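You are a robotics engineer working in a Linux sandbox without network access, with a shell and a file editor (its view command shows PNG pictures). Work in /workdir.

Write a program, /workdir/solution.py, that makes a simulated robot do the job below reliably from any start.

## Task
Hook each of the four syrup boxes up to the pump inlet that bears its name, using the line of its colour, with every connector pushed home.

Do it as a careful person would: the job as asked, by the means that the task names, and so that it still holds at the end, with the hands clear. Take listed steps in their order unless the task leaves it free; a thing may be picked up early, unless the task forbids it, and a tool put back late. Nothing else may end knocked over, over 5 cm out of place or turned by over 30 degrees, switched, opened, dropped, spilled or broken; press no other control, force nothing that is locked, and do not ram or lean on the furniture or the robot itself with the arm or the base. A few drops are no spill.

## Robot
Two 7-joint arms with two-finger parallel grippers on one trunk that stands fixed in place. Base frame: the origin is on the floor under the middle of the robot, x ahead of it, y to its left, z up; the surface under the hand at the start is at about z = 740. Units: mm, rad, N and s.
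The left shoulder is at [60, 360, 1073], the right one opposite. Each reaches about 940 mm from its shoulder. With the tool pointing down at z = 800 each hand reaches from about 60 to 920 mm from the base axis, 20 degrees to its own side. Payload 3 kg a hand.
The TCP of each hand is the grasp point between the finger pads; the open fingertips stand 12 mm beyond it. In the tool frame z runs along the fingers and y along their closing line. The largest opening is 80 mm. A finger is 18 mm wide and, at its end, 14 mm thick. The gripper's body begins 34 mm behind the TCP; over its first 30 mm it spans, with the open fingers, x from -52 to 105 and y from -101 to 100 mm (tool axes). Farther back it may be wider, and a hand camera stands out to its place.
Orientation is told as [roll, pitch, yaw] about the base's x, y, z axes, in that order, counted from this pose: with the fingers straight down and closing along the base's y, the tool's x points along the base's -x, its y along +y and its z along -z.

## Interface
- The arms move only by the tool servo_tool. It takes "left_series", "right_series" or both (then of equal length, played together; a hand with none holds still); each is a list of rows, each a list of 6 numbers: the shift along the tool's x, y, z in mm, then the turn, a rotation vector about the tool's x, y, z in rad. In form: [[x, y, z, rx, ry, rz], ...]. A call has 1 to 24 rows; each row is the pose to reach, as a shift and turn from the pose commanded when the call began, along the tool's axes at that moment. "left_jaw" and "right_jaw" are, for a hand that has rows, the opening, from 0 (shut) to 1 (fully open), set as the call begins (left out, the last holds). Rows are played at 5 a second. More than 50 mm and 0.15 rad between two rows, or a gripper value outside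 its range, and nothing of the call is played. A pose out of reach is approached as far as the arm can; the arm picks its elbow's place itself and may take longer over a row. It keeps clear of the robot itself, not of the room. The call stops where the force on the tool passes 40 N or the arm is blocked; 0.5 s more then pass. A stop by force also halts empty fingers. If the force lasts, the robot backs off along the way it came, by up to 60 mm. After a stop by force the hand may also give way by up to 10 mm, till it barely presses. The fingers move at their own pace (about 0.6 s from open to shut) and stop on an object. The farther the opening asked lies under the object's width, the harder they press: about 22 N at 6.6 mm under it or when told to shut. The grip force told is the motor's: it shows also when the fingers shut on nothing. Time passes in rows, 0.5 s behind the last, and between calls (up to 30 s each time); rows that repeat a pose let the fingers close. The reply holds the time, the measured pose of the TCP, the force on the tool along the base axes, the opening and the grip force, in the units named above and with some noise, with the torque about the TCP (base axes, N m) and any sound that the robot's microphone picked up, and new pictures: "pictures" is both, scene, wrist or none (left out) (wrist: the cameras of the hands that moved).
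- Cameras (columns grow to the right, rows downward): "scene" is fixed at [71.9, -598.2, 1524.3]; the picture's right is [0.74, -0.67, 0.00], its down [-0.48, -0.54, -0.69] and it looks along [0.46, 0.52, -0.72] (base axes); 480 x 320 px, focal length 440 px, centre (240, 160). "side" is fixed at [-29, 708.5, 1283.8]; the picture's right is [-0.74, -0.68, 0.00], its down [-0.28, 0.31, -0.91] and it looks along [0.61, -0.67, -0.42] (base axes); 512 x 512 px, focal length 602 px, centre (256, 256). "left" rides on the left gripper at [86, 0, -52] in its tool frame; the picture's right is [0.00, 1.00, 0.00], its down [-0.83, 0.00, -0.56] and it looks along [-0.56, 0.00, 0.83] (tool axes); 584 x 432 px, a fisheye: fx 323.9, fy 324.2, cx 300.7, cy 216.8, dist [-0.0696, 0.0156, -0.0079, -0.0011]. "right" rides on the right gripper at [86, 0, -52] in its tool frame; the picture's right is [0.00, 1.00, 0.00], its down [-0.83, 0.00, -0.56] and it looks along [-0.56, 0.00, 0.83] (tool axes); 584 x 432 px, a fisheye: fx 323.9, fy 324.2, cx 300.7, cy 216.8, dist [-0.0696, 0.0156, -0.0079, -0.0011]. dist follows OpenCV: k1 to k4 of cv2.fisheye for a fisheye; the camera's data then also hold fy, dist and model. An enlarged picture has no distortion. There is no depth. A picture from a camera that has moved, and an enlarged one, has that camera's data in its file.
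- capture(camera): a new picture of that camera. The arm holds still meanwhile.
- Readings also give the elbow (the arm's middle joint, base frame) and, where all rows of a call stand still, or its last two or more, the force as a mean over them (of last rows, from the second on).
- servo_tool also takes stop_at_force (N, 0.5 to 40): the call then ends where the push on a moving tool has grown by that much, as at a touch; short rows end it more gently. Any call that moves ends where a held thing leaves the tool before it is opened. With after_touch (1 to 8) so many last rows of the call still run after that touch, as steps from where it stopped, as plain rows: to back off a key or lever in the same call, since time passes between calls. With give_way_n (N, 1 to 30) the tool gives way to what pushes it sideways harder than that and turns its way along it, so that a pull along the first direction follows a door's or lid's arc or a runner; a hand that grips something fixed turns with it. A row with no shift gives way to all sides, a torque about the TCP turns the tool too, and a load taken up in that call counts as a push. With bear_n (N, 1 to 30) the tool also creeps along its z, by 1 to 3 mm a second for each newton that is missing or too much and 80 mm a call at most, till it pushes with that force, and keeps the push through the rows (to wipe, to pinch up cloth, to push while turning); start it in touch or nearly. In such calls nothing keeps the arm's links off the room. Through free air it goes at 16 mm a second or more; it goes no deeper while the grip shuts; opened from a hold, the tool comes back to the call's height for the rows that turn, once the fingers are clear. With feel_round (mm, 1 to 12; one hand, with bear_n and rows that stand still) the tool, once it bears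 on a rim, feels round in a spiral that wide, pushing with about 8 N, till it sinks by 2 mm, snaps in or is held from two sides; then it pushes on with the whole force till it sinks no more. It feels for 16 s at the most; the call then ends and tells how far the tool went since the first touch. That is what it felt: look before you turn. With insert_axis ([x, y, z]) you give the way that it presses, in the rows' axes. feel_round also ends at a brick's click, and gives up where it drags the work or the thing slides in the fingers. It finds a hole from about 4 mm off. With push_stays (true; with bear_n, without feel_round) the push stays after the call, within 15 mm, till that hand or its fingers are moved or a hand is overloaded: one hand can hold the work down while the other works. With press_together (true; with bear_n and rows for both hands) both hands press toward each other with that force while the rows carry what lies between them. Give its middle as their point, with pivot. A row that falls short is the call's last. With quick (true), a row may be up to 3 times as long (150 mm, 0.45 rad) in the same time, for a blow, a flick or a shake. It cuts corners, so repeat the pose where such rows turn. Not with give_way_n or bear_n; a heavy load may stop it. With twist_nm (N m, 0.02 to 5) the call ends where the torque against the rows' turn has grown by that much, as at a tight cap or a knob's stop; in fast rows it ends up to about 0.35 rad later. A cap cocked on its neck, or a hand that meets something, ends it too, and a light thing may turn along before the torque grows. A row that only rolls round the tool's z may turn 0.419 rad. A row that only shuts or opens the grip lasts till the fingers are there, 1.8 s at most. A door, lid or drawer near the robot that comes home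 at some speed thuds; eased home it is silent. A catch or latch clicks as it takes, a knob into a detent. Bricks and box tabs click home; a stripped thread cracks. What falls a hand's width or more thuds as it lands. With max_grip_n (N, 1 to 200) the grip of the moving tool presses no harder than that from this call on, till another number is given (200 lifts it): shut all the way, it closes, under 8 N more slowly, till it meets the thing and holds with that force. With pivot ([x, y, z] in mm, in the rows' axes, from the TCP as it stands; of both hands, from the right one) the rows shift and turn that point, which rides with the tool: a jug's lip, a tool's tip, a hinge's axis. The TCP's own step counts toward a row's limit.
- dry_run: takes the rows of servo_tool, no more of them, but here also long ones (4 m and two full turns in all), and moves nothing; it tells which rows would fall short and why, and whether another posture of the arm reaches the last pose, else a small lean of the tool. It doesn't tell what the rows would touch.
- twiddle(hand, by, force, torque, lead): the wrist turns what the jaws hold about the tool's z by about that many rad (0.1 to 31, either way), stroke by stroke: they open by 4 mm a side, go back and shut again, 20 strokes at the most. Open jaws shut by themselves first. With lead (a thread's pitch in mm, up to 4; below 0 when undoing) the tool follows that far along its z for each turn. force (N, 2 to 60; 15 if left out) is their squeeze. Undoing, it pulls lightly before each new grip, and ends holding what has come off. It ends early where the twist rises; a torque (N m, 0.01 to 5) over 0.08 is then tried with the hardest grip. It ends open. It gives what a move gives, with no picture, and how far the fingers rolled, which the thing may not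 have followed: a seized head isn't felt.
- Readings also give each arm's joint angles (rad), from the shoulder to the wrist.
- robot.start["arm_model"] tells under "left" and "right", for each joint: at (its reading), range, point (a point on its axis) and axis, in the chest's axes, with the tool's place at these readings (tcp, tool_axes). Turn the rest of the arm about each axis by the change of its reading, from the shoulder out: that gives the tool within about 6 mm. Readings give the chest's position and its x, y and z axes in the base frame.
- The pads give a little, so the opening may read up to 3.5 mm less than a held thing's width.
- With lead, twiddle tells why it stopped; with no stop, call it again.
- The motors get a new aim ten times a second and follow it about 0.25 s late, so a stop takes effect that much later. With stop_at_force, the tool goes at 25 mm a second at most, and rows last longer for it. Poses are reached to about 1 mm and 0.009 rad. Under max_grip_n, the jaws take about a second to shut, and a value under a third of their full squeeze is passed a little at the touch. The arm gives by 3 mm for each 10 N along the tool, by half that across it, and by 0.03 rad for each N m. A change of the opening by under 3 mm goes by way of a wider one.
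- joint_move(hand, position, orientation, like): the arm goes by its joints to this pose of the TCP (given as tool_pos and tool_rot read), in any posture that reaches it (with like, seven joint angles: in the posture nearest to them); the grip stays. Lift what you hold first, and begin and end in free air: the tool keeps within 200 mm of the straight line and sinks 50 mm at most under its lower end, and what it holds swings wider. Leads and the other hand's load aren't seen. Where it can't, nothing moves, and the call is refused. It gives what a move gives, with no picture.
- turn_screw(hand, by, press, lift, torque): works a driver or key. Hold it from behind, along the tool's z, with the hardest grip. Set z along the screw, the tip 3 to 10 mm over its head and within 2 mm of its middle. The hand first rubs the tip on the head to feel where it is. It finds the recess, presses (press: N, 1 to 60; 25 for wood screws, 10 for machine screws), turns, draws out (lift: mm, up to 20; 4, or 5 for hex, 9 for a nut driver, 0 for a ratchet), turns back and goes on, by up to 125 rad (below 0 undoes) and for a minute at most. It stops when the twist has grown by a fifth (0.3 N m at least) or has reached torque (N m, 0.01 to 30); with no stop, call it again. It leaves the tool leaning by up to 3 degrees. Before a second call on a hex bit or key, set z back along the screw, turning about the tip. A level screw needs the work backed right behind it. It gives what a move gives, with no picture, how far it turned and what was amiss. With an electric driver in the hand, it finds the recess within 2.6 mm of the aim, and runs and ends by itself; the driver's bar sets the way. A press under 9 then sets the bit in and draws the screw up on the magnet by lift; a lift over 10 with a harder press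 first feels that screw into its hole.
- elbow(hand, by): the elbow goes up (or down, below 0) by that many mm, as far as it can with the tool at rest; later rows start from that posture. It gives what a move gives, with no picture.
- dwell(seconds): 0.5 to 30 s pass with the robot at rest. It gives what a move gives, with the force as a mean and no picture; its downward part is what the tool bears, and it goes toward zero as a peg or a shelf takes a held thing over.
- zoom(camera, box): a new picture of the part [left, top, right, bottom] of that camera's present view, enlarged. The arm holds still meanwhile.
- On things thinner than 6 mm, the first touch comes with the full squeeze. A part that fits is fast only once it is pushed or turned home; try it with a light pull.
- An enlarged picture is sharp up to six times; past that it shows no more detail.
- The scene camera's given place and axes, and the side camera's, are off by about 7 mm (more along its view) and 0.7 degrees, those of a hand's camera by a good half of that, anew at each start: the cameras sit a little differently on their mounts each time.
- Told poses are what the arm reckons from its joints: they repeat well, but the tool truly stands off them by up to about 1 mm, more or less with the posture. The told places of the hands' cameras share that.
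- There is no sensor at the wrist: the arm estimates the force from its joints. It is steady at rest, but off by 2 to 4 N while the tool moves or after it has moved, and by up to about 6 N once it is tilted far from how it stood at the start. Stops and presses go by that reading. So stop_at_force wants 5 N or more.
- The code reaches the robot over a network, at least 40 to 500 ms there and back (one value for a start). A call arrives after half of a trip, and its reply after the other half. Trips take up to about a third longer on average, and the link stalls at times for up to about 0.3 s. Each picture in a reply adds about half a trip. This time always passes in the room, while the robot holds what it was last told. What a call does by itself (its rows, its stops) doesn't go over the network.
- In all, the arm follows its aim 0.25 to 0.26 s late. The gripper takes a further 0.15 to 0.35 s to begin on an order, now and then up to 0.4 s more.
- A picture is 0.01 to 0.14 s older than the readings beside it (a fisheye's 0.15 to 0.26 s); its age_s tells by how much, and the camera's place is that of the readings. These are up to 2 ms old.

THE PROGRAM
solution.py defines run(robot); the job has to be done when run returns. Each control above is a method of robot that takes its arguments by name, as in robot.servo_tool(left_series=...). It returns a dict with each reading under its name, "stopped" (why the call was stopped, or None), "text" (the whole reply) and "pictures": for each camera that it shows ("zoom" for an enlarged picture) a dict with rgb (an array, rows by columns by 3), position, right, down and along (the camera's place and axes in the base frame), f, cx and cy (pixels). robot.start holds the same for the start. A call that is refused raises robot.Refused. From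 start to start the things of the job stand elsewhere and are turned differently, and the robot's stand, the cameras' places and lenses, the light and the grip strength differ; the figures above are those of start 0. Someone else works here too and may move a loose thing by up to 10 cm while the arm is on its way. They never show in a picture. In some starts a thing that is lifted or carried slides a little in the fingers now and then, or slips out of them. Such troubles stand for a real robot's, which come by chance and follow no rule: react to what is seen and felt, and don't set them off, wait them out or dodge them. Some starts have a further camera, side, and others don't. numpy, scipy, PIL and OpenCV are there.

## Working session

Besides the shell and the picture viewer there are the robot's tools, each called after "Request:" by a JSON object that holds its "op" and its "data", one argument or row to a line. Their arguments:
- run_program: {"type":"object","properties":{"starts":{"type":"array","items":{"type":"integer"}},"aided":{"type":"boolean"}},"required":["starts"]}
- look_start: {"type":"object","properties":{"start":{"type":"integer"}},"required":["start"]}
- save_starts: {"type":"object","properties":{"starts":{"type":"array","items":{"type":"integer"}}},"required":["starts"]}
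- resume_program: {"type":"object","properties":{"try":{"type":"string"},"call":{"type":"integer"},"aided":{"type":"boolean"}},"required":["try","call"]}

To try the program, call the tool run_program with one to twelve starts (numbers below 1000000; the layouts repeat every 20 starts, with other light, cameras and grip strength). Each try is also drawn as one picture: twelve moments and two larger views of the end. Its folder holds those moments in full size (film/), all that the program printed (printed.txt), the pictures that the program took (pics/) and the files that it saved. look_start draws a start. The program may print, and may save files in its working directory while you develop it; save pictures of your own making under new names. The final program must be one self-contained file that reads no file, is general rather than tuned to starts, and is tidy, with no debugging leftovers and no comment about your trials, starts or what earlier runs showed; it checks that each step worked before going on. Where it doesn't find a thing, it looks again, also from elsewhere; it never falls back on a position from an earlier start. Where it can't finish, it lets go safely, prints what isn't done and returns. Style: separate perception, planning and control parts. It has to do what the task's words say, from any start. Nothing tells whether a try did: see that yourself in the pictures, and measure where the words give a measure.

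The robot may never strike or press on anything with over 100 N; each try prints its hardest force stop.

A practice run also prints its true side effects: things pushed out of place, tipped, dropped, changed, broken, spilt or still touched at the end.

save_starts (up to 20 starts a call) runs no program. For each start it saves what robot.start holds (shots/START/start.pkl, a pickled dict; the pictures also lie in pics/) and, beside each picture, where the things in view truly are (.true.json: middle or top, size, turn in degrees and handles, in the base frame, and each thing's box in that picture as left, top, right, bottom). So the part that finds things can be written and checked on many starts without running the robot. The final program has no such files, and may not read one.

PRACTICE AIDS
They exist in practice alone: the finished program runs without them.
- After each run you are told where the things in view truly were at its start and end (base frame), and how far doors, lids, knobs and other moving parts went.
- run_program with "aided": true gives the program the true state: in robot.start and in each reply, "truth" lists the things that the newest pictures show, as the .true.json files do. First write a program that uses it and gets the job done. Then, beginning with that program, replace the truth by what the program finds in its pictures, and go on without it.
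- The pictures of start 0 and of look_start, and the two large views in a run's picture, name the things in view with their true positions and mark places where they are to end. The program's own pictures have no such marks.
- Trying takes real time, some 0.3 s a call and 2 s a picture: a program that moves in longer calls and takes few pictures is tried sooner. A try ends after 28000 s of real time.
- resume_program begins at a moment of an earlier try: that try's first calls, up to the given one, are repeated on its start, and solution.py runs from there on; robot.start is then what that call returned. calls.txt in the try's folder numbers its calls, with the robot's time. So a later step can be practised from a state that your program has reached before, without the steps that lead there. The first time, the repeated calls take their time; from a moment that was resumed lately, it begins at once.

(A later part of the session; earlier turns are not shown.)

```bash
cd /workdir && cat dev/p5_plan.py
```

```text
# ======================================================================================
# Planning
# ======================================================================================

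CLEAR_Z = TABLE_Z + BOX_HEIGHT + 55.0
LEANS = np.radians([23.0, 19.0, 27.0, 15.0, 31.0])
ROLLS = np.radians(np.arange(-40.0, 41.0, 5.0))
PINCH_LEANS = np.radians([10.0, 20.0, 28.0, 33.0, 0.0, -10.0, -20.0, -30.0])
NUDGE_LEAN = np.radians(42.0)
COLLAR_OPENING, PINCH_OPENING, TUBE_OPENING = 22.0, 45.0, 24.0
BACK = np.array([-1.0, 0.0, 0.0])
MOST_MOVES = 5


def balls(low, high, radius, step):
    """Balls (x, y, z, radius) that line a rounded box."""
    low, high = np.add(low, radius), np.subtract(high, radius)
    points = grid_of(*(np.linspace(a, b, 2 + int((b - a) / step)) for a, b in zip(low, high))).reshape(-1, 3)
    points = points[(np.isclose(points, low) | np.isclose(points, high)).any(1)]
    return np.c_[points, np.full(len(points), radius)]


HAND_SHAPE = np.vstack([
    balls((-19, -101, -100), (19, 101, -34), 10, 12),
    balls((-52, -17, -80), (-15, 17, -44), 4, 10),
    balls((70, -14, -80), (92, 14, -49), 3, 8),
    balls((19, -14, -95), (108, 14, -67), 4, 15),
    balls((-52, -52, -290), (52, 52, -100), 40, 30)])
FINGER_SHAPE = np.vstack([balls((-9, 0, -12), (9, 14, 12), 1.5, 6), balls((-10, 4, -34), (10, 30, -12), 4, 10)])
CONNECTOR_SHAPE = np.vstack([balls(-BODY_HALF, BODY_HALF, 4, 8), balls((COLLAR_END, -6, -6), (SPIGOT_END, 6, 6), 5.5, 6)])


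def hand_shape(opening, grasp=None):
    """The hand as balls in the tool's frame; with a grasp, also the connector that it holds."""
    finger = FINGER_SHAPE + [0.0, opening / 2, 0.0, 0.0]
    held = [np.c_[grasp.to_local(CONNECTOR_SHAPE[:, :3]), CONNECTOR_SHAPE[:, 3]]] if grasp else []
    return np.vstack([HAND_SHAPE, finger, finger * [1, -1, 1, 1]] + held)


def fingertip_reach(lean):
    return 9.0 * np.cos(lean) + 12.0 * np.sin(lean)


def lean_of(tool):
    return float(np.arccos(np.clip(-tool.R[2, 2], -1.0, 1.0)))


def facing(tool):
    """The heading in which a hand's camera looks."""
    return wrap(tool.yaw - np.pi)


def camera_at(place, yaw, lean):
    """The pose of the tool that puts its camera at a place."""
    axes = tool_axes(yaw, lean)
    return Pose(np.asarray(place, float) - axes @ CAMERA_IN_TOOL, axes)


def cramp(tools):
    """For each pose of a tool, by how much the wrist is nearer to a shoulder than the arm likes."""
    pointing = np.array([tool.R[:2, 2] for tool in tools])[:, None]
    outward = np.array([tool.p[:2] for tool in tools])[:, None] - WRIST_LENGTH * pointing - SHOULDERS
    needed = 305.0 + 550.0 * np.maximum(np.sum(pointing * unit(outward), -1) - 0.34, 0)
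    return np.maximum(needed - np.linalg.norm(outward, axis=-1), 0).max(1)


def collar_grasp(lean):
    """The tool in the connector's frame with the fingers on the collar, right behind the body."""
    depth = 12.0 * np.cos(lean) + 9.0 * np.sin(lean)
    return Pose(np.array([-BODY_HALF[0] - fingertip_reach(lean), 0.0, depth + 2.0 - BODY_HALF[2]]), tool_axes(0.0, lean))


def pinch_grasp(yaw, lean):
    """The tool in the connector's frame with the fingertips on the body's two ends."""
    axes = tool_axes(yaw, lean)
    return Pose(-17.5 * axes[:, 2], axes)


def above_table(tool, shape, gap=1.5):
    """The pose, raised if need be so that the shape keeps off the table."""
    lowest = np.min(tool.to_world(shape[:, :3])[:, 2] - shape[:, 3])
    return tool.shifted(max(TABLE_Z + gap - lowest, 0.0) * UP)


def as_taken(pose, lean):
    """The frame in which to take a connector by its collar: unrolled, and pitched as far as the hand can follow."""
    pitch = np.clip(pose.pitch, LEANS.min() - lean - 0.15, LEANS.max() - lean + 0.02)
    return tilted_pose(pose.along(-BODY_HALF[0]).p, pose.yaw, pitch).along(BODY_HALF[0])


def steps_along(start, path, step, turn_step):
    poses = []
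    for a, b in zip([start] + path, path):
        count = np.ceil(max(np.linalg.norm(b.p - a.p) / step, np.linalg.norm(turn_of(a.R.T @ b.R)) / turn_step, 1e-3))
        poses += [a.towards(b, (k + 1) / count) for k in range(int(count))]
    return poses


class Obstacles:
    """Things on the table as maps of the distance to them, one map for each height."""

    ORIGIN, SIZE, CELL = np.array([50.0, -800.0]), (600, 1067), 1.5

    def __init__(self, outlines=(), points=np.zeros((0, 3))):
        masks = {}
        for outline in outlines:
            mask = masks.setdefault(4 * np.ceil(outline[:, 2].max() / 4), np.ones(self.SIZE, np.uint8))
            cv2.fillConvexPoly(mask, cv2.convexHull(np.stack(self.cells(outline)[::-1], -1).astype(np.int32)), 0)
        tops = TABLE_Z + 8 * np.ceil((points[:, 2] + TUBE_RADIUS - TABLE_Z) / 8)
        for top in np.unique(tops):
            masks.setdefault(top, np.ones(self.SIZE, np.uint8))[self.cells(points[tops == top])] = 0
        self.layers = [(top, self.CELL * cv2.distanceTransform(mask, cv2.DIST_L2, 5)) for top, mask in masks.items()]

    def cells(self, points):
        cells = np.clip(np.rint((points[..., :2] - self.ORIGIN) / self.CELL).astype(int), 0, np.array(self.SIZE) - 1)
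        return cells[..., 0], cells[..., 1]

    def clearance(self, poses, shape):
        """For each pose the gap between the shape there and the nearest thing."""
        points = np.array([pose.to_world(shape[:, :3]) for pose in poses], np.float32).reshape(len(poses), len(shape), 3)
        cells = self.cells(points)
        gaps = np.full(points.shape[:2], 500.0, np.float32)
        for top, distance in self.layers:
            gaps = np.minimum(gaps, np.hypot(distance[cells], np.maximum(points[..., 2] - top, 0)))
        return (gaps - shape[:, 3]).min(1)


def connector_outlines(pose):
    parts = ((-BODY_HALF, BODY_HALF), ((COLLAR_END, -6, -6), (SPIGOT_END, 6, 6)))
    return [pose.to_world(list(product(*zip(low, high)))) for low, high in parts]


def solids(scene, without=None):
    """Boxes, pump and connectors."""
    poses = [c.pose for c in scene.loose if c is not without] + [seat(scene.ports[port]) for port in scene.plugged]
    return Obstacles([corners_of(block) for block in blocks_of(scene.ports)] + sum(map(connector_outlines, poses), []))


def other_tubes(scene, connector):
    return Obstacles(points=np.vstack([points for colour, points in scene.tubes.items() if colour != connector.colour]))


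def carry_routes(obstacles, start, goal, shape, heights):
    """Free ways by which to carry something, the lowest and shortest first: up, round the boxes' near side, and down."""
    for z in list(heights) + [CLEAR_Z - 70.0, CLEAR_Z - 35.0, CLEAR_Z]:
        first, last = at_height(start, z), at_height(goal, z)
        detours = [[]] + [[pose.shifted(back * BACK) for pose in poses] for back in (30.0, 60.0, 100.0, 150.0)
                          for poses in ([first.towards(last, 0.5)], [first, last])]
        for detour in detours:
            gaps = obstacles.clearance([first] + steps_along(first, detour + [last], 10.0, 0.08), shape)
            if gaps.min() >= min(14.0, gaps[0] - 1.0, gaps[-1] - 1.0):
                yield [first] + detour + [last, goal]


def ways_up(tool, z, shoulder):
    """Ways up for an empty hand: straight, or for a cramped arm with the tool tipped or away from the shoulder."""
    outward = unit(np.r_[tool.p[:2] - shoulder, 0.0])
    for away, tip in product((0.0, 60.0), (0.0, 0.3, 0.55, -0.35, 0.8)):
        yield [Pose(at_height(tool, z).p + away * outward, turn(tip * np.cross(outward, UP)) @ tool.R)]


def overhead_pose(pose, grasp):
    """From where a hand looks straight down on a connector that it is going to take."""
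    return camera_at(at_height(pose, CLEAR_Z + 75.0).p, facing(pose @ grasp), np.radians(-15.0))


def viewing_pose(home, grasp):
    """Where the hand stops on its way in, to look at the port."""
    return home.along(-55.0).shifted(70.0 * home.R[:, 2]) @ grasp


def way_down(pose, grasp):
    return [overhead_pose(pose, grasp), at_height(pose @ grasp, CLEAR_Z), (pose @ grasp).shifted(-3.0 * UP)]


def nudging_pose(port_pose):
    """The shut fingertips on a box's face, above its port."""
    return port_pose @ Pose(np.array([-fingertip_reach(NUDGE_LEAN), 0.0, 32.0]), tool_axes(0.0, NUDGE_LEAN))


@dataclass
class Plug:
    """Take a connector by its collar and push it into a port."""
    port: Port
    connector: Connector
    grasp: Pose
    roll: float

    def way(self, scene):
        home = seat(scene.ports[self.port], self.roll)
        view_from, way = viewing_pose(home, self.grasp), way_down(self.connector.pose.along(-5.0), self.grasp)
        return way + [at_height(way[-1], view_from.p[2]), view_from, home.along(-28.0) @ self.grasp, home @ self.grasp]


@dataclass
class Shift:
    """Lay a connector where the hand can get at its collar."""
    port: Port
    connector: Connector
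    grasp: Pose
    held: Pose
    goal: Pose

    def way(self, _scene):
        way, goal = way_down(self.connector.pose, self.grasp), self.goal @ self.held
        return way + [way[-1].shifted(35.0 * UP), goal.shifted(35.0 * UP), goal]


@dataclass
class Drag:
    """Draw a connector out of a corner by its tube."""
    port: Port
    connector: Connector
    pick: Pose
    goal: Pose

    def way(self, _scene):
        return [overhead_pose(self.connector.pose, self.grasp), at_height(self.pick, CLEAR_Z), self.pick, self.goal]

    @property
    def grasp(self):
        return self.connector.pose.inverse() @ self.pick


@dataclass
class Nudge:
    """Push back a box that stands in the hand's way to a port."""
    port: Port
    connector: Connector
    box: Port
    distance: float

    def way(self, scene):
        start, end = (nudging_pose(scene.ports[self.box].along(depth)) for depth in (-15.0, self.distance))
        return [at_height(start, CLEAR_Z), start, end, start]


def ends_and_ports(scene):
    """Each loose connector with the port that it goes to; of two, the left one goes to the left port."""
    pairs = []
    for colour in COLOURS:
        ends = sorted((c for c in scene.loose if c.colour == colour), key=lambda c: c.pose.p[1])
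        ports = sorted((p for p in PORTS if p.colour == colour and p not in scene.plugged), key=lambda p: scene.ports[p].p[1])
        if len(ends) == 1 and len(ports) == 2:
            ports = [ports[int(ends[0].pose.yaw > 0)]]
        pairs += zip(ends, ports)
    return pairs


Entry = namedtuple("Entry", "cost lean roll poses")


def entries(obstacles, port_pose, margin=4.0):
    """For each lean that allows it, the best roll with which the hand can push a connector home."""
    found = []
    for lean in LEANS:
        ways = [[seat(port_pose, roll).along(depth) @ collar_grasp(lean) for depth in (1.5, -20.0)] for roll in ROLLS]
        room = obstacles.clearance(sum(ways, []), HAND_SHAPE).reshape(-1, 2).min(1)
        costs = (np.degrees(np.abs(ROLLS) + 0.8 * abs(lean - LEANS[0])) + 2.5 * np.maximum(11.0 - room, 0)
                 + cramp([viewing_pose(seat(port_pose, roll), collar_grasp(lean)) for roll in ROLLS]))
        best = int(np.argmin(np.where(room >= margin, costs, np.inf)))
        if room[best] >= margin:
            found.append(Entry(costs[best], lean, ROLLS[best], ways[best]))
    return sorted(found, key=lambda entry: entry.cost)


def nudges_for(scene, connector, port):
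    """The shortest pushes of one box that let the hand at a port."""
    nudges = []
    for box in (box for box in PORTS if box.kind == "box" and box != port):
        if apart(scene.ports[box], scene.ports[port]) < 280.0:
            for distance in (8.0, 16.0, 24.0, 32.0, 40.0):
                moved = replace(scene, ports={**scene.ports, box: scene.ports[box].along(distance)}, loose=[])
                if entries(solids(moved), scene.ports[port], 7.0):
                    nudges.append(Nudge(port, connector, box, distance))
                    break
    return sorted(nudges, key=lambda nudge: nudge.distance)


def in_the_way(port_pose, entry, places):
    """Whether connectors at these places lie under the hand at a port, or where the tube will come down."""
    local = port_pose.to_local(places)
    in_lane = (local[:, 0] > -290.0) & (np.abs(local[:, 1]) < 50.0 - 0.08 * local[:, 0])
    hand = np.vstack([np.c_[pose.to_world(HAND_SHAPE[:, :3]), HAND_SHAPE[:, 3]] for pose in entry.poses])
    low = hand[hand[:, 2] - hand[:, 3] < LYING_Z + BODY_HALF[2] + 6.0]
    return in_lane | (np.linalg.norm(places[:, None, :2] - low[:, :2], axis=-1) < low[:, 3] + 36.0).any(1)


def plugs_for(scene, connector, port, tube_gap, most_cramp):
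    hard, soft = solids(scene, connector), other_tubes(scene, connector)
    shape = hand_shape(COLLAR_OPENING)
    for entry in entries(hard, scene.ports[port]):
        grasp = collar_grasp(entry.lean)
        poses = [connector.pose.along(back) @ grasp for back in (0.0, -5.0)]
        if (hard.clearance(poses, shape).min() >= 4.0 and soft.clearance(poses, shape).min() >= tube_gap
                and cramp(poses).max() <= most_cramp):
            yield Plug(port, connector, grasp, entry.roll)


def shifts_for(scene, connector, port, lean, lanes):
    """Ways to lay the connector where it can be taken by its collar, out of the way of the given entries."""
    hard, soft = solids(scene, connector), other_tubes(scene, connector)
    here, shape = connector.pose, hand_shape(PINCH_OPENING)
    options = list(product((-np.pi / 2, np.pi / 2), np.radians([0, -10, 10, -20, 20]), PINCH_LEANS))
    grasps = [pinch_grasp(side + skew, tilt) for side, skew, tilt in options]
    poses = [here @ grasp for grasp in grasps]
    room = hard.clearance(poses, shape)
    costs = (np.degrees([abs(skew) + 0.2 * abs(tilt - PINCH_LEANS[0]) + 0.3 * abs(wrap(here.yaw + side))
                         for side, skew, tilt in options]) + 0.5 * cramp(poses)
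             + 3.0 * np.maximum(12.0 - room, 0) + 3.0 * np.maximum(2.0 - soft.clearance(poses, shape), 0))
    usable = [k for k in np.argsort(costs) if room[k] >= 3.0][:3]
    goals = resting_places(scene, connector, collar_grasp(lean), lanes) if usable else []
    for k in usable if goals else ():
        held = pinch_grasp(options[k][0], options[k][2])
        tools = [goal @ held for goal in goals]
        free = hard.clearance(tools, shape) >= 5.0
        if free.any():
            best = np.argmin(np.where(free, np.arange(len(goals)) + cramp(tools), np.inf))
            yield Shift(port, connector, grasps[k], held, goals[best])


def along_tube(tube, start):
    """Some of a tube's points, and how far each is from `start` along the tube."""
    points = np.vstack([start, tube[::12]])
    steps = cdist(points[:, :2], points[:, :2])
    return points[1:], dijkstra(np.where(steps < 20.0, steps, 0.0), indices=0)[1:]


def drags_for(scene, connector, port):
    """Places where the connector's tube lies free, the best first, each with a pull away from the boxes."""
    hard, soft = solids(scene), other_tubes(scene, connector)
    shape, tube = hand_shape(TUBE_OPENING), scene.tubes[connector.colour]
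    ranked = []
    for point, distance in zip(*along_tube(tube, connector.pose.along(COLLAR_END - 8.0).p)):
        near = tube[np.linalg.norm(tube - point, axis=1) < 16.0, :2]
        if len(near) < 100 or not 15.0 < distance < 220.0 or point[2] > LYING_Z:
            continue
        spread, ways = np.linalg.eigh(np.cov(near.T))
        way = ways[:, 1] * np.sign(ways[0, 1] + 1e-9)
        pick = Pose(np.r_[near.mean(0), TABLE_Z + 13.5], tool_axes(np.arctan2(way[1], way[0]), 0.0))
        pull = 90.0 * unit(unit((pick.p - connector.pose.p) * [1, 1, 0]) + 1.2 * BACK)
        goal = Pose(np.r_[np.clip((pick.p + pull)[:2], *scene.area), pick.p[2] + 3.0], pick.R)
        room = hard.clearance([pick, goal], shape).min()
        if spread[1] > 6.0 * spread[0] and room >= 6.0 and apart(pick, goal) > 30.0:
            crowded = np.maximum(6.0 - soft.clearance([pick], shape)[0], 0)
            cost = distance + 4.0 * max(20.0 - room, 0) + 40.0 * crowded + 3.0 * cramp([pick, goal]).max()
            ranked.append((cost, Drag(port, connector, pick, goal)))
    return [drag for _, drag in sorted(ranked, key=lambda entry: entry[0])[:18:6]]


def resting_places(scene, connector, grasp, lanes):
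    """Poses on the table near a connector, the best first, at which the hand has room for the grasp.

    A connector trails its stiff tube: wherever it is laid, it turns toward where that comes from.
    """
    hard, soft = solids(scene, connector), other_tubes(scene, connector)
    here, shape = connector.pose, hand_shape(COLLAR_OPENING)
    offsets = np.arange(-196.0, 197.0, 14.0)
    places = grid_of(here.p[0] + offsets, here.p[1] + offsets, LYING_Z).reshape(-1, 3)
    places = places[((places[:, :2] > scene.area[0]) & (places[:, :2] < scene.area[1])).all(1)]
    ends = [(seat(scene.ports[p]).p, 0.8 * LINE_LENGTH) for p in scene.plugged if p.colour == connector.colour]
    ends += [(c.pose.p, LINE_LENGTH + 20.0) for c in scene.loose if c.colour == connector.colour and c is not connector]
    for end, length in ends:
        places = places[np.linalg.norm(places - end, axis=1) < max(length, np.linalg.norm(here.p - end))]
    local = here.to_local(places)
    distances = np.linalg.norm(local, axis=1)
    trailing = here.yaw + 0.6 * np.arctan2(local[:, 1], np.maximum(local[:, 0] + 170.0, 100.0))
    goals = [level_pose(place, yaw) for place, yaw in zip(places, trailing)]
    costs = distances + 0.7 * np.maximum(-local[:, 0], 0) + 5.0 * np.degrees(np.maximum(np.abs(trailing) - 1.75, 0))
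    costs += 8.0 * np.maximum(6.0 - soft.clearance(goals, CONNECTOR_SHAPE), 0)
    for port, entry in lanes.items():
        costs += 250.0 * in_the_way(scene.ports[port], entry, places)
    room = hard.clearance(goals, CONNECTOR_SHAPE)
    for twist in (-0.2, 0.2):
        tools = [goal @ level_pose(np.zeros(3), twist) @ grasp for goal in goals]
        room = np.minimum(room, hard.clearance(tools, shape))
        costs += 4.0 * np.maximum(14.0 - soft.clearance(tools, shape), 0) + 1.5 * cramp(tools)
    costs += 5.0 * np.maximum(22.0 - room, 0)
    return [goals[k] for k in np.argsort(costs) if room[k] >= 5.0 and distances[k] > 15.0][:60]


class Planner:
    """Proposes what to do next, and remembers what has failed.

    The pump's ends go before the boxes' ends, as hardly a connector lies where their tubes come
    down. Ports at which the hand has to roll go before their neighbours. A connector is shifted only
    where it can't be taken as it lies, or where it is in the way.
    """

    def __init__(self):
        self.failed, self.moves = [], Counter()

    def note(self, action, worked):
        self.moves[action.port] += not isinstance(action, Plug)
        if not worked:
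            self.failed.append(action)

    def failures(self, kind, connector):
        """How often an action of this kind has failed on the connector as it lies now."""
        return sum(isinstance(action, kind) and action.connector.colour == connector.colour
                   and apart(action.connector.pose, connector.pose) < 12.0 for action in self.failed)

    def least_tried(self, plugs):
        def tries(plug):
            return sum(isinstance(action, Plug) and action.port == plug.port and np.allclose(action.grasp.R, plug.grasp.R)
                       for action in self.failed)

        return sorted(plugs, key=lambda plug: tries(plug) // 2)

    def actions(self, scene):
        fixed = solids(replace(scene, loose=[]))
        ends, best = {}, {}
        for connector, port in ends_and_ports(scene):
            options = entries(fixed, scene.ports[port])
            if options:
                ends[port], best[port] = connector, options[0]
            elif self.moves[port] < MOST_MOVES:
                yield from nudges_for(scene, connector, port)
        rank = {port: (port.kind == "box", -round(abs(np.degrees(best[port].roll)) / 20)) for port in ends}
        for failures, level in product(((0, 1), (2, 3)), sorted(set(rank.values()))):
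            for count in failures:
                yield from self.stage_actions(scene, ends, best, rank, level, count)

    def stage_actions(self, scene, ends, best, rank, level, count):
        """Actions for the ports of one rank, of the kinds that have failed `count` times."""
        def due(kind, port):
            return self.failures(kind, ends[port]) == count and (kind is Plug or self.moves[port] < MOST_MOVES)

        hindering = {port: [other for other in ends if other != port
                            and in_the_way(scene.ports[port], best[port], ends[other].pose.p[None])[0]]
                     for port in ends if rank[port] == level}
        stage = sorted(hindering, key=lambda port: (len(hindering[port]), -ends[port].pose.p[0]))
        for port in stage:
            if due(Plug, port) and not hindering[port]:
                yield from self.least_tried(plugs_for(scene, ends[port], port, 1.0, 25.0))
                if self.moves[port] >= 2:
                    yield from self.least_tried(plugs_for(scene, ends[port], port, -np.inf, 25.0))
        for port in stage:
            for moved in (moved for moved in hindering[port] or [port] if due(Shift, moved)):
                lanes = {other: best[other] for other in ends if other != moved and (other == port or rank[other] < rank[moved])}
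                yield from shifts_for(scene, ends[moved], moved, best[moved].lean, lanes)
        for tube_gap, port in product((1.0, -np.inf), stage):
            if due(Plug, port):
                yield from self.least_tried(plugs_for(scene, ends[port], port, tube_gap, np.inf))
        for port in stage:
            for moved in (moved for moved in [port] + hindering[port] if due(Drag, moved)):
                yield from drags_for(scene, ends[moved], moved)
```

```bash
cd /workdir && sed -n 1,300p dev/p6_control.py
```

```text
# ======================================================================================
# Control
# ======================================================================================

MOST_ACTIONS = 45
MOST_GAP = 2.5
ASTRIDE_OPENING = 15.0


class Setback(Exception):
    """A step didn't work; the job looks again and plans anew."""


class Link:
    """The robot, with its latest readings and all that it has heard."""

    def __init__(self, robot):
        self.robot, self.readings, self.sounds = robot, dict(robot.start), []

    def note(self, reply):
        self.readings.update(reply)
        self.sounds.append(reply.get("heard") or "")
        return reply

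    def listen(self):
        """Gives a function that tells whether a sound has been heard from now on."""
        first = len(self.sounds)
        return lambda sound: any(sound in heard for heard in self.sounds[first:])


class Hand:
    """One arm with its gripper and its camera."""

    ELBOW_UP = [0.0, -0.55, 0.0, 2.4, 0.0, 1.35, 0.0]

    def __init__(self, link, name):
        self.link, self.robot, self.name = link, link.robot, name
        self.first_picture, self.first_pose = self.robot.start["pictures"][name], self.pose
        self.mount, self.white = np.zeros(6), None

    def reading(self, what):
        return np.array(self.link.readings[f"{self.name}_{what}"], float)

    @property
    def pose(self):
        return Pose(self.reading("tool_pos"), Rotation.from_euler("xyz", self.reading("tool_rot")).as_matrix() @ TOOL_DOWN)

    @property
    def width(self):
        return float(self.reading("grip_width"))

    def is_at(self, pose, distance, angle):
        off = pose.inverse() @ self.pose
        return np.linalg.norm(off.p) < distance and np.linalg.norm(turn_of(off.R)) < angle

    def rows_to(self, poses):
        base = self.pose.inverse()
        return [np.r_[step.p, turn_of(step.R)].tolist() for step in (base @ pose for pose in poses)]

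    def play(self, rows, opening=None, **options):
        if opening is not None:
            options[f"{self.name}_jaw"] = opening / 80.0
        return self.link.note(self.robot.servo_tool(**{f"{self.name}_series": rows}, **options))

    def reaches(self, path):
        return "fall short" not in self.robot.dry_run(**{f"{self.name}_series": self.rows_to(path)})["text"]

    def follow(self, path, step=40.0, guard=None, opening=None, rest=0):
        """Goes along a path; a touch of `guard` newtons, or not getting there, is a setback."""
        poses = steps_along(self.pose, path, step, 0.11)
        options = {"stop_at_force": guard} if guard else {}
        while poses:
            rows, reached, poses = self.rows_to(poses[:20]), poses[:20][-1], poses[20:]
            reply = self.play(rows + ([] if poses else rows[-1:] * rest), opening, **options)
            if reply["stopped"]:
                raise Setback(f"the {self.name} hand was held up on its way")
            if not self.is_at(reached, 15.0, 0.1):
                raise Setback(f"the {self.name} hand fell short")
            poses = steps_along(self.pose, poses[:1], 1.2 * step, 0.14) + poses[1:]

    def go_by(self, routes, rest=0):
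        """Goes with care by the first of the routes that is in its reach."""
        route = next((route for route in routes if self.reaches(route)), None)
        if route is None:
            raise Setback(f"the {self.name} hand has no way to go")
        self.follow(route, guard=12.0, rest=rest)

    def settle(self, pose, guard=12.0):
        """Goes to a pose close by and takes out what it is off by."""
        for _ in range(3):
            self.follow([pose], step=8.0, guard=guard)
            if self.is_at(pose, 0.8, 0.01):
                break

    def creep(self, shift, step, limit=None):
        """Moves by a small shift, slowly, till the push grows by `limit`."""
        count = int(np.clip(np.ceil(np.linalg.norm(shift) / step), 1, 24))
        rows = [np.r_[self.pose.R.T @ shift * (k + 1) / count, 0, 0, 0].tolist() for k in range(count)]
        self.play(rows, **({"stop_at_force": limit} if limit else {}))

    def feel_in(self, axis):
        """Presses what it holds along an axis, and feels round for the hole if it meets a rim."""
        self.play([[0.0] * 6] * 3, bear_n=13.0, feel_round=8.0, insert_axis=(self.pose.R.T @ axis).tolist())

    def grip(self, opening):
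        self.play([[0.0] * 6] * 3, opening)
        return self.width

    def rise(self, z=CLEAR_Z):
        """Goes up by whatever way the arm can; where a tube holds it back, it gives way to the pull."""
        for attempt in range(4):
            if self.pose.p[2] < z - 15.0:
                pull = self.reading("contact_force") * [1, 1, 0]
                give = 40.0 * unit(pull) if attempt and np.linalg.norm(pull) > 3.5 else 0.0
                with suppress(Setback):
                    self.go_by(ways_up(self.pose.shifted(give), z, SHOULDERS[HANDS.index(self.name)]))

    def view_of(self, picture):
        return View(picture, self.pose, self.mount, self.white, self.width)

    def look(self):
        return self.view_of(self.robot.capture(camera=self.name)["pictures"][self.name])

    def look_closely(self, point, radius):
        lens = View(self.first_picture, self.first_pose, self.mount)
        spot = self.first_pose.to_world(self.pose.to_local(point))
        size = np.array(lens.rgb.shape[1::-1])
        half = np.clip(radius / lens.mm_per_pixel(spot), 45.0, 140.0)
        centre = np.clip(lens.project(spot), half, size - half)
        box = [int(edge) for edge in np.r_[centre - half, centre + half]]
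        return self.view_of(self.robot.zoom(camera=self.name, box=box)["pictures"]["zoom"])

    def go_looking(self, pose):
        """Goes, open, toward a pose above everything on the table; a picture is of use from wherever it gets to."""
        with suppress(Setback):
            self.follow([pose], guard=12.0 if self.pose.p[2] < CLEAR_Z - 45.0 else None, opening=80.0, rest=3)

    def go_elbow_up(self, pose):
        """Goes to a pose high above the table, in the posture that leaves its joints the most play."""
        if self.is_at(pose, 5.0, 0.03):
            return
        self.rise(CLEAR_Z + 60.0)
        if self.pose.p[2] > CLEAR_Z - 45.0:
            turned = Rotation.from_matrix(pose.R @ TOOL_DOWN).as_euler("xyz")
            with suppress(self.robot.Refused):
                self.link.note(self.robot.joint_move(hand=self.name, position=pose.p.tolist(),
                                                     orientation=turned.tolist(), like=self.ELBOW_UP))
        self.go_looking(pose)


class Observer:
    """Keeps up with what is where, from the hands' cameras."""

    SURVEY = [((330, 290, 1190), 0, -8), ((300, 400, 1030), -45, 12), ((270, 150, 1000), 0, 22), ((300, 0, 1030), 45, 12)]
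    FURTHER = [((330, 480, 1020), 10, 18), ((250, 330, 1010), 0, 22), ((400, 280, 1030), 35, 12), ((380, 20, 1020), 0, 15)]
    LOOKOUTS = [(-275, 300, 1190), (-130, 200, 1190), (-200, 430, 1190), (-40, 320, 1170)]

    def __init__(self, hands):
        self.hands = hands
        self.ports, self.plugged, self.propped, self.area = {}, {}, [], None
        self.corrections, self.doubted = [], []

    def tour(self, hand, stops):
        views = []
        for place, yaw, lean in stops:
            side = SIDE[hand.name]
            hand.go_looking(camera_at(np.multiply(place, [1, side, 1]), side * np.radians(yaw), np.radians(lean)))
            view = hand.look()
            if hand.white is None:
                table = view.project(grid_of(np.arange(350.0, 470, 5), np.arange(-250.0, 250, 5) + view.camera.p[1], TABLE_Z))
                hand.white = view.white = np.median(view.sample(table).reshape(-1, 3), 0)
            views.append(view)
        self.stand_by(hand)
        return views, [sighting for view in views for sighting in sight_ports(view)]

    @staticmethod
    def stand_by(hand):
        hand.go_elbow_up(camera_at([400.0, 380.0 * SIDE[hand.name], 1190.0], 0.0, 0.0))

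    def survey(self):
        """Finds the ports, and from them how each camera sits on its hand."""
        sightings = []
        for hand in self.hands:
            self.stand_by(hand)
        for hand in self.hands:
            hand.mount = np.zeros(6)
            views, seen = self.tour(hand, self.SURVEY)
            hand.mount = fit_mount(views, seen)
            sightings += [remounted(sighting, hand.mount) for sighting in seen]
        for stop, hand in product(self.FURTHER, self.hands):
            if min(len(agreeing(sightings, port)) for port in PORTS) < 2:
                sightings += self.tour(hand, [stop])[1]
        groups = {port: agreeing(sightings, port) for port in PORTS}
        self.ports = {port: median_pose([s.pose for s in group]) for port, group in groups.items() if group}
        self.propped = propped_boxes(groups)

    @property
    def pump(self):
        return blocks_of(self.ports)[-1].face.p

    def park(self, hand, lookout=LOOKOUTS[0]):
        place = np.multiply(lookout, [1, SIDE[hand.name], 1]) + self.pump * [1, 1, 0]
        hand.go_elbow_up(camera_at(place, 0.0, np.radians(-8.0)))

    def nearest_hand(self, point):
        return self.hands[int(point[1] < self.pump[1])]

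    def check_boxes(self, views):
        """Finds anew each box whose ring is no longer where it was."""
        for port in (port for port in PORTS if port.kind == "box"):
            hand = self.nearest_hand(self.ports[port].p)
            ring = fit_ring(views[hand], self.ports[port])
            if not (ring and ring.support > 0.4 and apart(ring.pose, self.ports[port]) < 5.0):
                self.find_box(hand, port)
                self.park(hand)

    def find_box(self, hand, port):
        old = self.ports[port]
        for swing in np.radians([0.0, 25.0, -25.0]):
            yaw = 0.5 * old.yaw + swing
            hand.go_looking(camera_at(at_height(old, 1020.0).p - 280.0 * heading(yaw), yaw, np.radians(14.0)))
            view = hand.look()
            rings = [fit_ring(view, old)] + find_rings(view, old.p)
            rings = [ring for ring in rings if ring and ring.support > 0.5 and ring.port(hand.white) == port]
            if rings:
                found = max(rings, key=lambda ring: ring.support).pose
                self.ports[port] = old if port in self.plugged and apart(found, old) < 3.0 else found
                break

    def corrected(self, guess):
        """What closer looks have made of a connector that seems to lie so."""
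        for seemed, found in self.corrections:
            if seemed.colour == guess.colour and apart(seemed.pose, guess.pose) < 6.0:
                guess = found
        return guess

    def forget(self, connector):
        self.corrections = [(seemed, found) for seemed, found in self.corrections
                            if seemed.colour != connector.colour or apart(seemed.pose, connector.pose) > 40.0]

    def loose_ends(self, colour, tops):
        """The connectors of a colour that aren't plugged in: the best of what looks like one."""
        seats = [seat(self.ports[port]) for port in self.plugged if port.colour == colour]
        found = []
        for hand, top in tops.items():
            for score, guess in top.connectors(colour):
                seated = any(np.linalg.norm(top.view.at_height(pose.p, LYING_Z) - guess.pose.p) < 22.0 for pose in seats)
                if (guess.pose.p[1] - self.pump[1]) * SIDE[hand.name] > -10.0 and not seated:
                    known = self.corrected(guess)
                    doubts = sum(c.colour == colour and apart(c.pose, known.pose) < 12.0 for c in self.doubted)
                    found.append((score + 0.5 * (known is not guess) - 0.5 * doubts, known))
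        ends = []
        for score, guess in sorted(found, key=lambda entry: -entry[0]):
            if score > LEAST_SCORE and len(ends) < 2 - len(seats) and all(apart(end.pose, guess.pose) > 20.0 for end in ends):
                ends.append(guess)
        return ends

    def tube(self, colour, tops):
        seats = [seat(self.ports[port]) for port in self.plugged if port.colour == colour]
        parts = []
        for hand, top in tops.items():
            points = top.tube_points(colour)
            parts.append(tube_heights(top.view, points[(points[:, 1] - self.pump[1]) * SIDE[hand.name] > -10.0], seats))
        return np.vstack(parts)

    def scene(self, lookout):
        """What lies where now; each hand looks at its own half of the table."""
        for hand in self.hands:
            self.park(hand, lookout)
        views = {hand: hand.look() for hand in self.hands}
        self.check_boxes(views)
        xs, outward = self.pump[0] + np.arange(-TABLE_BEFORE_PUMP, 100.0), np.arange(-70.0, TABLE_BESIDE_PUMP)
        tops = {hand: TopView(view, xs, np.sort(self.pump[1] + SIDE[hand.name] * outward), blocks_of(self.ports))
                for hand, view in views.items()}
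        loose = [end for colour in COLOURS for end in self.loose_ends(colour, tops)]
        if self.area is None:
            places = np.array([c.pose.p[:2] for c in loose] + [pose.p[:2] for pose in self.ports.values()])
            self.area = np.array([places.min(0) - [0.0, 60.0], places.max(0) + [0.0, 60.0]])
        return Scene(dict(self.ports), set(self.plugged), loose, {colour: self.tube(colour, tops) for colour in COLOURS}, self.area)

    def confirm(self, hand, connector, grasp):
        """Looks at a connector from right above; gives the picture and the connector as that shows it."""
        hand.go_looking(overhead_pose(connector.pose, grasp))
        view = hand.look_closely(connector.pose.p, 75.0)
        found = find_again(view, connector, blocks_of(self.ports))
        if not found:
            self.forget(connector)
            self.doubted.append(connector)
            raise Setback(f"the {connector.colour} connector is not where it was")
        self.corrections.append((connector, found))
        if apart(found.pose, connector.pose) > 8.0 or abs(wrap(found.pose.yaw - connector.pose.yaw)) > 0.3:
            raise Setback(f"the {connector.colour} connector lies otherwise than it seemed to")
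        return view, found

    def gap(self, hand, port):
        """How far a port's connector is seen to stand out from its seat, or None where the port is empty."""
        face, roll = self.ports[port], self.plugged[port].roll
        there = False
```

```bash
cd /workdir && sed -n 300,560p dev/p6_control.py; cat dev/x_dev.py dev/x17.py dev/tr.sh
```

```text
        there = False
        for aside in (0.0, 70.0):
            place = at_height(face.along(-25.0), 1110.0).shifted(aside * np.sign(self.pump[1] - face.p[1]) * face.R[:, 1]).p
            hand.go_elbow_up(camera_at(place, 0.5 * face.yaw, np.radians(-8.0)))
            view = hand.look_closely(seat(face).p, 50.0)
            gap = gap_to_seat(view, port, face, roll)
            if gap is not None:
                return gap
            there |= shows_colour(view, seat(face), port.colour)
        return 0.0 if there else None


class Job:
    """Looks, picks the best action that a hand can reach, does it, and so on till all is plugged."""

    def __init__(self, robot):
        self.link = Link(robot)
        self.hands = [Hand(self.link, name) for name in HANDS]
        self.observer, self.planner = Observer(self.hands), Planner()
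        self.pressed = Counter()

    def run(self):
        self.observer.survey()
        if len(self.observer.ports) == len(PORTS):
            self.work()
        for hand in self.hands:
            self.observer.stand_by(hand)
        for port in PORTS:
            if port not in self.observer.plugged:
                print(f"Not done: the {SYRUPS[port.colour]} line is not in its {port.kind} port.")

    def work(self):
        """Acts till nothing is left to do; looks over the plugs then, and whenever one is heard to come out."""
        for _ in range(MOST_ACTIONS):
            heard = self.link.listen()
            acted = len(self.observer.plugged) < len(PORTS) and self.act()
            if (heard("pop") or not acted) and self.all_seated() and not acted:
                return

    def act(self):
        """Does one action; looks from further places if it finds none. False if there is none at all."""
        for lookout in Observer.LOOKOUTS:
            scene = self.observer.scene(lookout)
            hand, action = self.choose(scene)
            if action:
                try:
                    {Plug: self.plug, Shift: self.shift, Drag: self.drag, Nudge: self.nudge}[type(action)](hand, scene, action)
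                    self.planner.note(action, worked=True)
                except Setback as setback:
                    print(f"Trying again: {setback}.")
                    self.planner.note(action, worked=False)
                hand.rise()
                self.observer.park(hand)
                return True
        return False

    def choose(self, scene):
        for action in self.planner.actions(scene):
            path = action.way(scene)
            first = self.observer.nearest_hand(path[0].p)
            for hand in sorted(self.hands, key=lambda hand: hand is not first):
                self.make_room(hand, path)
                if hand.reaches(path + [at_height(path[-1], CLEAR_Z - 70.0)]):
                    return hand, action
        return None, None

    def make_room(self, hand, path):
        """Takes the other hand out to its side if the path comes near it."""
        other = next(other for other in self.hands if other is not hand)
        side = SIDE[other.name]
        if min(side * (other.pose.p[1] - pose.p[1]) for pose in path) < 300.0:
            other.go_elbow_up(camera_at([330.0, 620.0 * side, 1190.0], 0.0, 0.0))

    def hover(self, hand, scene, action, opening):
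        """Brings the hand over a connector and finds exactly how that lies."""
        above, rough = self.observer.confirm(hand, action.connector, action.grasp)
        pick = rough.pose @ action.grasp
        if solids(scene, action.connector).clearance([pick], hand_shape(opening))[0] < 0.0:
            raise Setback(f"the hand has no room at the {rough.colour} connector")
        if not hand.reaches([at_height(pick, CLEAR_Z), pick]):
            raise Setback(f"the {hand.name} hand can't get down to the {rough.colour} connector")
        hand.follow([at_height(pick, CLEAR_Z)])
        hand.follow([pick.shifted(80.0 * UP)], guard=15.0, rest=3)
        self.observer.forget(rough)
        return exact_pose(above, hand.look_closely(rough.pose.p, 42.0), rough.pose)

    @staticmethod
    def lay_down(hand, obstacles, goal, shape):
        """Carries what the hand holds to a pose on the table, or failing that lowers it where it is."""
        heights = goal.p[2] + np.array([32.0, 55.0, 80.0])
        heights = np.unique(np.maximum(heights, min(hand.pose.p[2], heights[-1])))
        try:
            hand.go_by(carry_routes(obstacles, hand.pose, goal.shifted(10.0 * UP), shape, heights))
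        finally:
            if hand.width > 3.0:
                hand.creep((goal.p[2] + 0.5 - hand.pose.p[2]) * UP, 1.5, 7.0)

    def shift(self, hand, scene, action):
        lying = self.hover(hand, scene, action, PINCH_OPENING)
        pick = tilted_pose(lying.p, lying.yaw, np.clip(lying.pitch, -0.2, 0.2)) @ action.grasp
        hand.follow([pick.shifted(20.0 * UP)], guard=12.0, opening=PINCH_OPENING)
        hand.settle(pick.shifted(9.0 * UP))
        hand.creep(-9.0 * UP, 1.5, 7.0)
        try:
            if not 27.0 < hand.grip(0.0) < 34.0:
                raise Setback(f"the fingers missed the {action.connector.colour} connector")
            self.lay_down(hand, solids(scene, action.connector), action.goal @ action.held, hand_shape(32.0, action.held))
        finally:
            hand.grip(PINCH_OPENING)

    def drag(self, hand, scene, action):
        self.observer.forget(self.observer.confirm(hand, action.connector, action.grasp)[1])
        hand.follow([at_height(action.pick, CLEAR_Z)], opening=TUBE_OPENING)
        hand.follow([action.pick.shifted(30.0 * UP)], guard=15.0)
        hand.settle(action.pick.shifted(12.0 * UP))
        hand.creep(-12.0 * UP, 1.5, 7.0)
        try:
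            if not 2.0 < hand.grip(0.0) < 7.0:
                raise Setback(f"the fingers missed the {action.connector.colour} tube")
            self.lay_down(hand, solids(scene), action.goal, hand_shape(8.0))
        finally:
            hand.grip(TUBE_OPENING)

    def nudge(self, hand, scene, action):
        above, start, end, _ = action.way(scene)
        hand.follow([above], opening=0.0)
        hand.follow([start], guard=15.0)
        hand.creep(end.p - start.p + 4.0 * unit(end.p - start.p), 2.0, 34.0)
        hand.follow([start])
        hand.rise()
        self.observer.find_box(hand, action.box)

    def plug(self, hand, scene, action):
        grasp = self.take_by_collar(hand, scene, action)
        try:
            self.carry_to_port(hand, scene, action, grasp)
            self.push_home(hand, action.port, action.roll, grasp)
            self.observer.plugged[action.port] = action
        except Setback:
            if hand.width > 3.0:
                goals = resting_places(scene, action.connector, grasp, {}) or [action.connector.pose]
                with suppress(Setback):
                    self.lay_down(hand, solids(scene, action.connector), goals[0] @ grasp, hand_shape(12.0, grasp))
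            raise
        finally:
            self.release_collar(hand, grasp)

    def take_by_collar(self, hand, scene, action):
        """Shuts the fingers on the collar, up against the body; gives the tool's pose in the connector's frame."""
        lying = as_taken(self.hover(hand, scene, action, COLLAR_OPENING), lean_of(action.grasp))
        behind = above_table(lying.along(-5.0) @ action.grasp, hand_shape(COLLAR_OPENING))
        hand.follow([behind.shifted(30.0 * UP)], guard=12.0, opening=COLLAR_OPENING)
        hand.settle(behind.shifted(22.0 * UP))
        hand.settle(behind, guard=8.0)
        hand.grip(ASTRIDE_OPENING)
        hand.creep(8.0 * heading(lying.yaw), 1.5, 8.0)
        if not 7.5 < hand.grip(0.0) < 11.5:
            self.release_collar(hand, action.grasp)
            raise Setback(f"the fingers missed the {action.connector.colour} connector's collar")
        return Pose(np.r_[action.grasp.p[:2], lying.to_local(hand.pose.p)[2]], action.grasp.R)

    @staticmethod
    def release_collar(hand, grasp):
        hand.grip(COLLAR_OPENING)
        held = hand.pose @ grasp.inverse()
        with suppress(Setback):
            hand.follow([held.along(-3.0) @ grasp, held.along(-5.0).shifted(30.0 * held.R[:, 2]) @ grasp], step=8.0, guard=15.0)

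    def carry_to_port(self, hand, scene, action, grasp):
        """Brings the connector before its port, and takes the port's place from close by."""
        face = scene.ports[action.port]
        view_from = viewing_pose(seat(face, action.roll), grasp)
        obstacles, shape = solids(scene, action.connector), hand_shape(12.0, grasp)
        hand.go_by(carry_routes(obstacles, hand.pose, view_from, shape, view_from.p[2:]), rest=3)
        if hand.width < 7.5:
            raise Setback(f"the {action.connector.colour} connector slipped")
        ring = fit_ring(hand.look_closely(face.p, 45.0), face, yaw_sigma=0.005)
        if not ring or apart(ring.pose, face) > 10.0:
            raise Setback("the port is not where it was")
        self.observer.ports[action.port] = ring.pose.along(np.clip(ring.pose.to_local(face.p)[0], -3.0, 3.0) / 2)

    def push_home(self, hand, port, roll, grasp):
        """Feels the spigot into the port and pushes till it clicks; draws it out again if it doesn't."""
        seated, heard = seat(self.observer.ports[port], roll), self.link.listen()
        axis = seated.R[:, 0]

        def missing():
            return ((seated @ grasp).p - hand.pose.p) @ axis

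        hand.follow([seated.along(-SPIGOT_LENGTH - 12.0) @ grasp], guard=12.0)
        hand.settle(seated.along(-SPIGOT_LENGTH - 5.0) @ grasp)
        hand.feel_in(axis)
        for limit in (14.0, 18.0):
            if not heard("snap") and missing() < SPIGOT_LENGTH - 2.0:
                hand.creep((max(missing(), 0.0) + 3.5) * axis, 0.6, limit)
        if heard("snap") or missing() < SPIGOT_LENGTH / 2:
            self.press(hand, port, roll, grasp, 13.0 if heard("snap") else 22.0)
        if not heard("snap"):
            hand.grip(0.0)
            hand.creep((missing() - SPIGOT_LENGTH - 12.0) * axis, 2.0)
            raise Setback("the connector didn't click home")

    def press(self, hand, port, roll, grasp, force):
        """Presses a connector flush, with the fingers loosely astride its collar; notes how deep the port's face is."""
        face = self.observer.ports[port]
        home = seat(face, roll) @ grasp
        missing = (home.p - hand.pose.p) @ face.R[:, 0]
        hand.grip(ASTRIDE_OPENING)
        with suppress(Setback):
            hand.follow([home.shifted(-(missing + 1.5) * face.R[:, 0])], step=2.0, guard=8.0)
        hand.creep((max(missing, 0.0) + 7.0) * face.R[:, 0], 0.6, force)
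        self.observer.ports[port] = face.along((hand.pose.p - home.p) @ face.R[:, 0])

    def all_seated(self):
        """Looks at each plugged port from above; False if one was empty or had to be pressed home again."""
        seated = True
        for hand in self.hands:
            self.observer.park(hand)
        for hand in self.hands:
            ports = [port for port in self.observer.plugged if self.observer.nearest_hand(self.observer.ports[port].p) is hand]
            for port in sorted(ports, key=lambda port: self.observer.ports[port].p[1]):
                self.make_room(hand, [self.observer.ports[port]])
                seated &= self.check_seated(hand, port)
            self.observer.park(hand)
        return seated

    def check_seated(self, hand, port):
        gap = self.observer.gap(hand, port)
        if gap is None:
            print(f"Trying again: the {port.colour} connector has come out of its {port.kind} port.")
            del self.observer.plugged[port]
            return False
        if gap > MOST_GAP and self.pressed[port] < 2:
            self.pressed[port] += 1
            self.press_again(hand, self.observer.plugged[port], gap)
            return False
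        return True

    def press_again(self, hand, plug, gap):
        seated = seat(self.observer.ports[plug.port], plug.roll)
        behind = seated.along(-gap - 5.0) @ plug.grasp
        above = behind.shifted(30.0 * seated.R[:, 2])
        with suppress(Setback):
            hand.go_by([at_height(above, z), above] for z in (CLEAR_Z, CLEAR_Z - 35.0))
            hand.grip(COLLAR_OPENING)
            hand.settle(behind, guard=8.0)
            self.press(hand, plug.port, plug.roll, plug.grasp, 16.0)
            self.release_collar(hand, plug.grasp)
        hand.rise()


def run(robot):
    Job(robot).run()


# ---- dev logging (not part of the final program) ----
import pickle as _pk, traceback as _tb, time as _time
np.set_printoptions(precision=1, suppress=True, linewidth=200)
_LOG = []; _LINES = []; _T = [0.0]
def _fmt(x):
    if isinstance(x, Pose): return 'P(%.1f %.1f %.1f y%.1f p%.1f r%.0f)' % (*x.p, np.degrees(x.yaw), np.degrees(x.pitch), np.degrees(np.arctan2(x.R[2, 1], x.R[2, 2])))
    if isinstance(x, (Connector, Plug, Shift, Nudge, Drag)): return type(x).__name__ + '(' + ' '.join(_fmt(v) for v in vars(x).values()) + ')'
    if isinstance(x, Port): return x.kind + ':' + x.colour
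    if isinstance(x, Ring): return 'Ring(%s s%.2f)' % (_fmt(x.pose), x.support)
    if isinstance(x, Hand): return x.name
    if isinstance(x, Scene): return 'Scene(' + '; '.join('%s %.0f %.0f y%.0f' % (c.colour, *c.pose.p[:2], np.degrees(c.pose.yaw)) for c in x.loose) + ')'
    if isinstance(x, (tuple, list)): return '[' + ' '.join(_fmt(v) for v in x[:8]) + ']'
    if isinstance(x, View): return 'view'
    if isinstance(x, float): return '%.2f' % x
    return str(x)[:80]
def _note(*a): _LINES.append('%3d ' % len(_LOG) + ' '.join(str(x) for x in a))
def _true(rep):
    try:
        pic = rep['pictures']['zoom']; out = []
        for t in rep.get('truth') or []:
            if 'connector' in t['name']:
                c = np.array(t['centre']); d = c - pic['position']; z = d @ pic['along']
                u, v = pic['cx'] + pic['f'] * (d @ pic['right']) / z, pic['cy'] + pic['f'] * (d @ pic['down']) / z
                out.append((np.hypot(u - 292, v - 292), 'TRUE %s %s y%.0f' % (t['name'].split()[0], c, np.degrees(wrap(np.radians(t['yaw'] + 90))))))
        return min(out)[1] if out else ''
    except Exception as e: return repr(e) + str(rep.get('truth'))[:200]
class _Proxy:
    def __init__(s, r): s.r = r; s.start = r.start; s.Refused = r.Refused
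    def __getattr__(s, name):
        def f(**kw):
            rep = getattr(s.r, name)(**kw)
            _LOG.append((name, kw, {k: ({c: {a: b for a, b in p.items() if a != 'rgb'} for c, p in v.items()} if k == 'pictures' else v) for k, v in rep.items()}))
            h = 'left' if 'left_series' in kw or kw.get('hand') == 'left' else 'right'
            if name == 'dry_run': _note('  dry', h, rep['text'][:230])
            elif h + '_tool_pos' in rep:
                _note('  %s %s t%.0f n%d' % (name[:5], h[0], rep['time'], len(kw.get(h + '_series', []))), {k: (round(v, 2) if isinstance(v, float) else v) for k, v in kw.items() if 'series' not in k and k not in ('like', 'position', 'orientation', 'insert_axis')} or '', 'p', np.array(rep[h + '_tool_pos']), 'r', np.degrees(rep[h + '_tool_rot']), 'F', np.array(rep[h + '_contact_force']), 'w', rep[h + '_grip_width'], ('HEARD ' + str(rep['heard'])) if rep.get('heard') else '', ('STOP ' + rep['stopped'][:110]) if rep['stopped'] else '')
            else: _note('  ' + name, kw, _true(rep) if name == 'zoom' else '')
            return rep
        return f
def _trace(owner, name, show=lambda a: ''):
    f = getattr(owner, name) if owner else globals()[name]
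    def g(*a, **k):
        try: r = f(*a, **k)
        except Setback as e: _note(name, 'SETBACK', e); raise
        _note(name, show(a), '->', _fmt(r)); return r
    setattr(owner, name, g) if owner else globals().__setitem__(name, g)
for _o, _n in ((Job, 'choose'), (Observer, 'scene'), (Job, 'plug'), (Job, 'shift'), (Job, 'nudge'), (Job, 'drag'), (Job, 'hover'), (Job, 'take_by_collar'), (None, 'find_again')): _trace(_o, _n)
_trace(Observer, 'gap', lambda a: _fmt(a[2]))
_trace(None, 'fit_mount'); _trace(Job, 'press_again')
_ph = Job.push_home
def _push_home(s, hand, port, roll, grasp):
    seated = seat(s.observer.ports[port], roll); _note('push_home', _fmt(seated), 'tool', _fmt(seated @ grasp)); return _ph(s, hand, port, roll, grasp)
Job.push_home = _push_home
_sv = Observer.survey
def _survey(s):
    r = _sv(s); _note('ports', '; '.join(_fmt(k) + ' ' + _fmt(v) for k, v in s.ports.items())); _note('propped', s.propped); return r
Observer.survey = _survey
_fb = Observer.find_box
def _find_box(s, hand, port):
    old = s.ports[port]; r = _fb(s, hand, port); _note('find_box', _fmt(port), _fmt(old), '->', _fmt(s.ports[port])); return r
Observer.find_box = _find_box
_HANDS = []
_hi = Hand.__init__
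def _hand_init(s, *a): _hi(s, *a); _HANDS.append(s)
Hand.__init__ = _hand_init
_run = run
def run(robot):
    t0 = _time.time()
    try: _run(_Proxy(robot))
    except Exception:
        _note(_tb.format_exc()); print(_tb.format_exc()[-900:])
    finally:
        _note('real %.0f s, cpu %.0f s' % (_time.time() - t0, _time.process_time()))
        if True:
            _pk.dump(({k: v for k, v in robot.start.items() if k != 'pictures'}, _LOG, {h.name: (h.mount, h.white) for h in _HANDS}), open('log.pkl', 'wb')); open('trace.txt', 'w').write('\n'.join(_LINES) + '\n')


def _exp(robot):
    job = Job(robot); ob = job.observer; L, R = job.hands
    def boxes():
        rep = robot.capture(camera='left'); print([(t['name'][:4], t['centre'], t['yaw'], t.get('tilt')) for t in rep['truth'] if 'lime' in t['name']])
    ob.survey(); print(ob.propped)
    box = Port('box', 'green')
    scene = ob.scene(Observer.LOOKOUTS[0]); boxes()
    for d in (15.0, 15.0):
        scene.ports = dict(ob.ports)
        act = Nudge(box, None, box, d); path = act.way(scene)
        for hand in job.hands:
            job.make_room(hand, path)
            if hand.reaches(path):
                try: job.nudge(hand, scene, act)
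                except Setback as e: print(e)
                hand.rise(); ob.park(hand); break
        for hand in job.hands: ob.park(hand)
        boxes()
    for hand, p, r, q in ((L, [483, 4, 954], [0, -31, 0], [1.38, 0.49, -0.57, 1.81, 2.85, -0.57, -2.02]), (L, [388, 285, 1000], [0, -20, -9], [0.67, -0.29, -0.31, 2.52, 2.85, -0.57, -2.73])):
        job.make_room(hand, [level_pose(p, 0)])
        try:
            job.link.note(robot.joint_move(hand=hand.name, position=[p[0] - 30, p[1], 1060], orientation=np.radians([0, -60, r[2]]).tolist(), like=q))
            print(hand.reading('joint angles'))
            hand.follow([Pose(np.array(p, float) - [30, 0, 40], tool_axes(np.radians(r[2]), np.radians(-r[1])))], guard=12.0)
        except (Setback, robot.Refused) as e: print(e)
        print(hand.reading('joint angles'))
        ob.park(hand); print(hand.pose.p, hand.reading('joint angles'))
_run = _exp
#!/bin/sh
# tr.sh folder : condensed story of a run
grep -E "(plug|shift|drag|nudge) SETBACK|^ *[0-9]+ (gap|choose|find_box|real)|STOP.*(force on the tool (passed|was)|blocked)|HEARD (pop|thud)" /workdir/runs/$1/trace.txt | sed -E 's/stopped in row/row/; s/: the force on the tool changed by as much as was asked//; s/ p-?0\.0 r-?0//g; s/ 751\.0//g; s/ 790\.0//g; s/Connector\(//; s/P\(-2[0-9.]+ 0.0 [0-9.]+ y180.0 p(-[0-9]+)\.0 r180\)/lean\1/; s/P\([-0-9. ]+ y(-?[0-9]+)\.0 p(-?[0-9]+)\.0 r180\) P\([-0-9. ]+ y[-0-9.]+ p[-0-9.]+ r180\)/pinch\1,\2/; s/\.[0-9]([ )])/\1/g' | cut -c1-${2:-190}
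```

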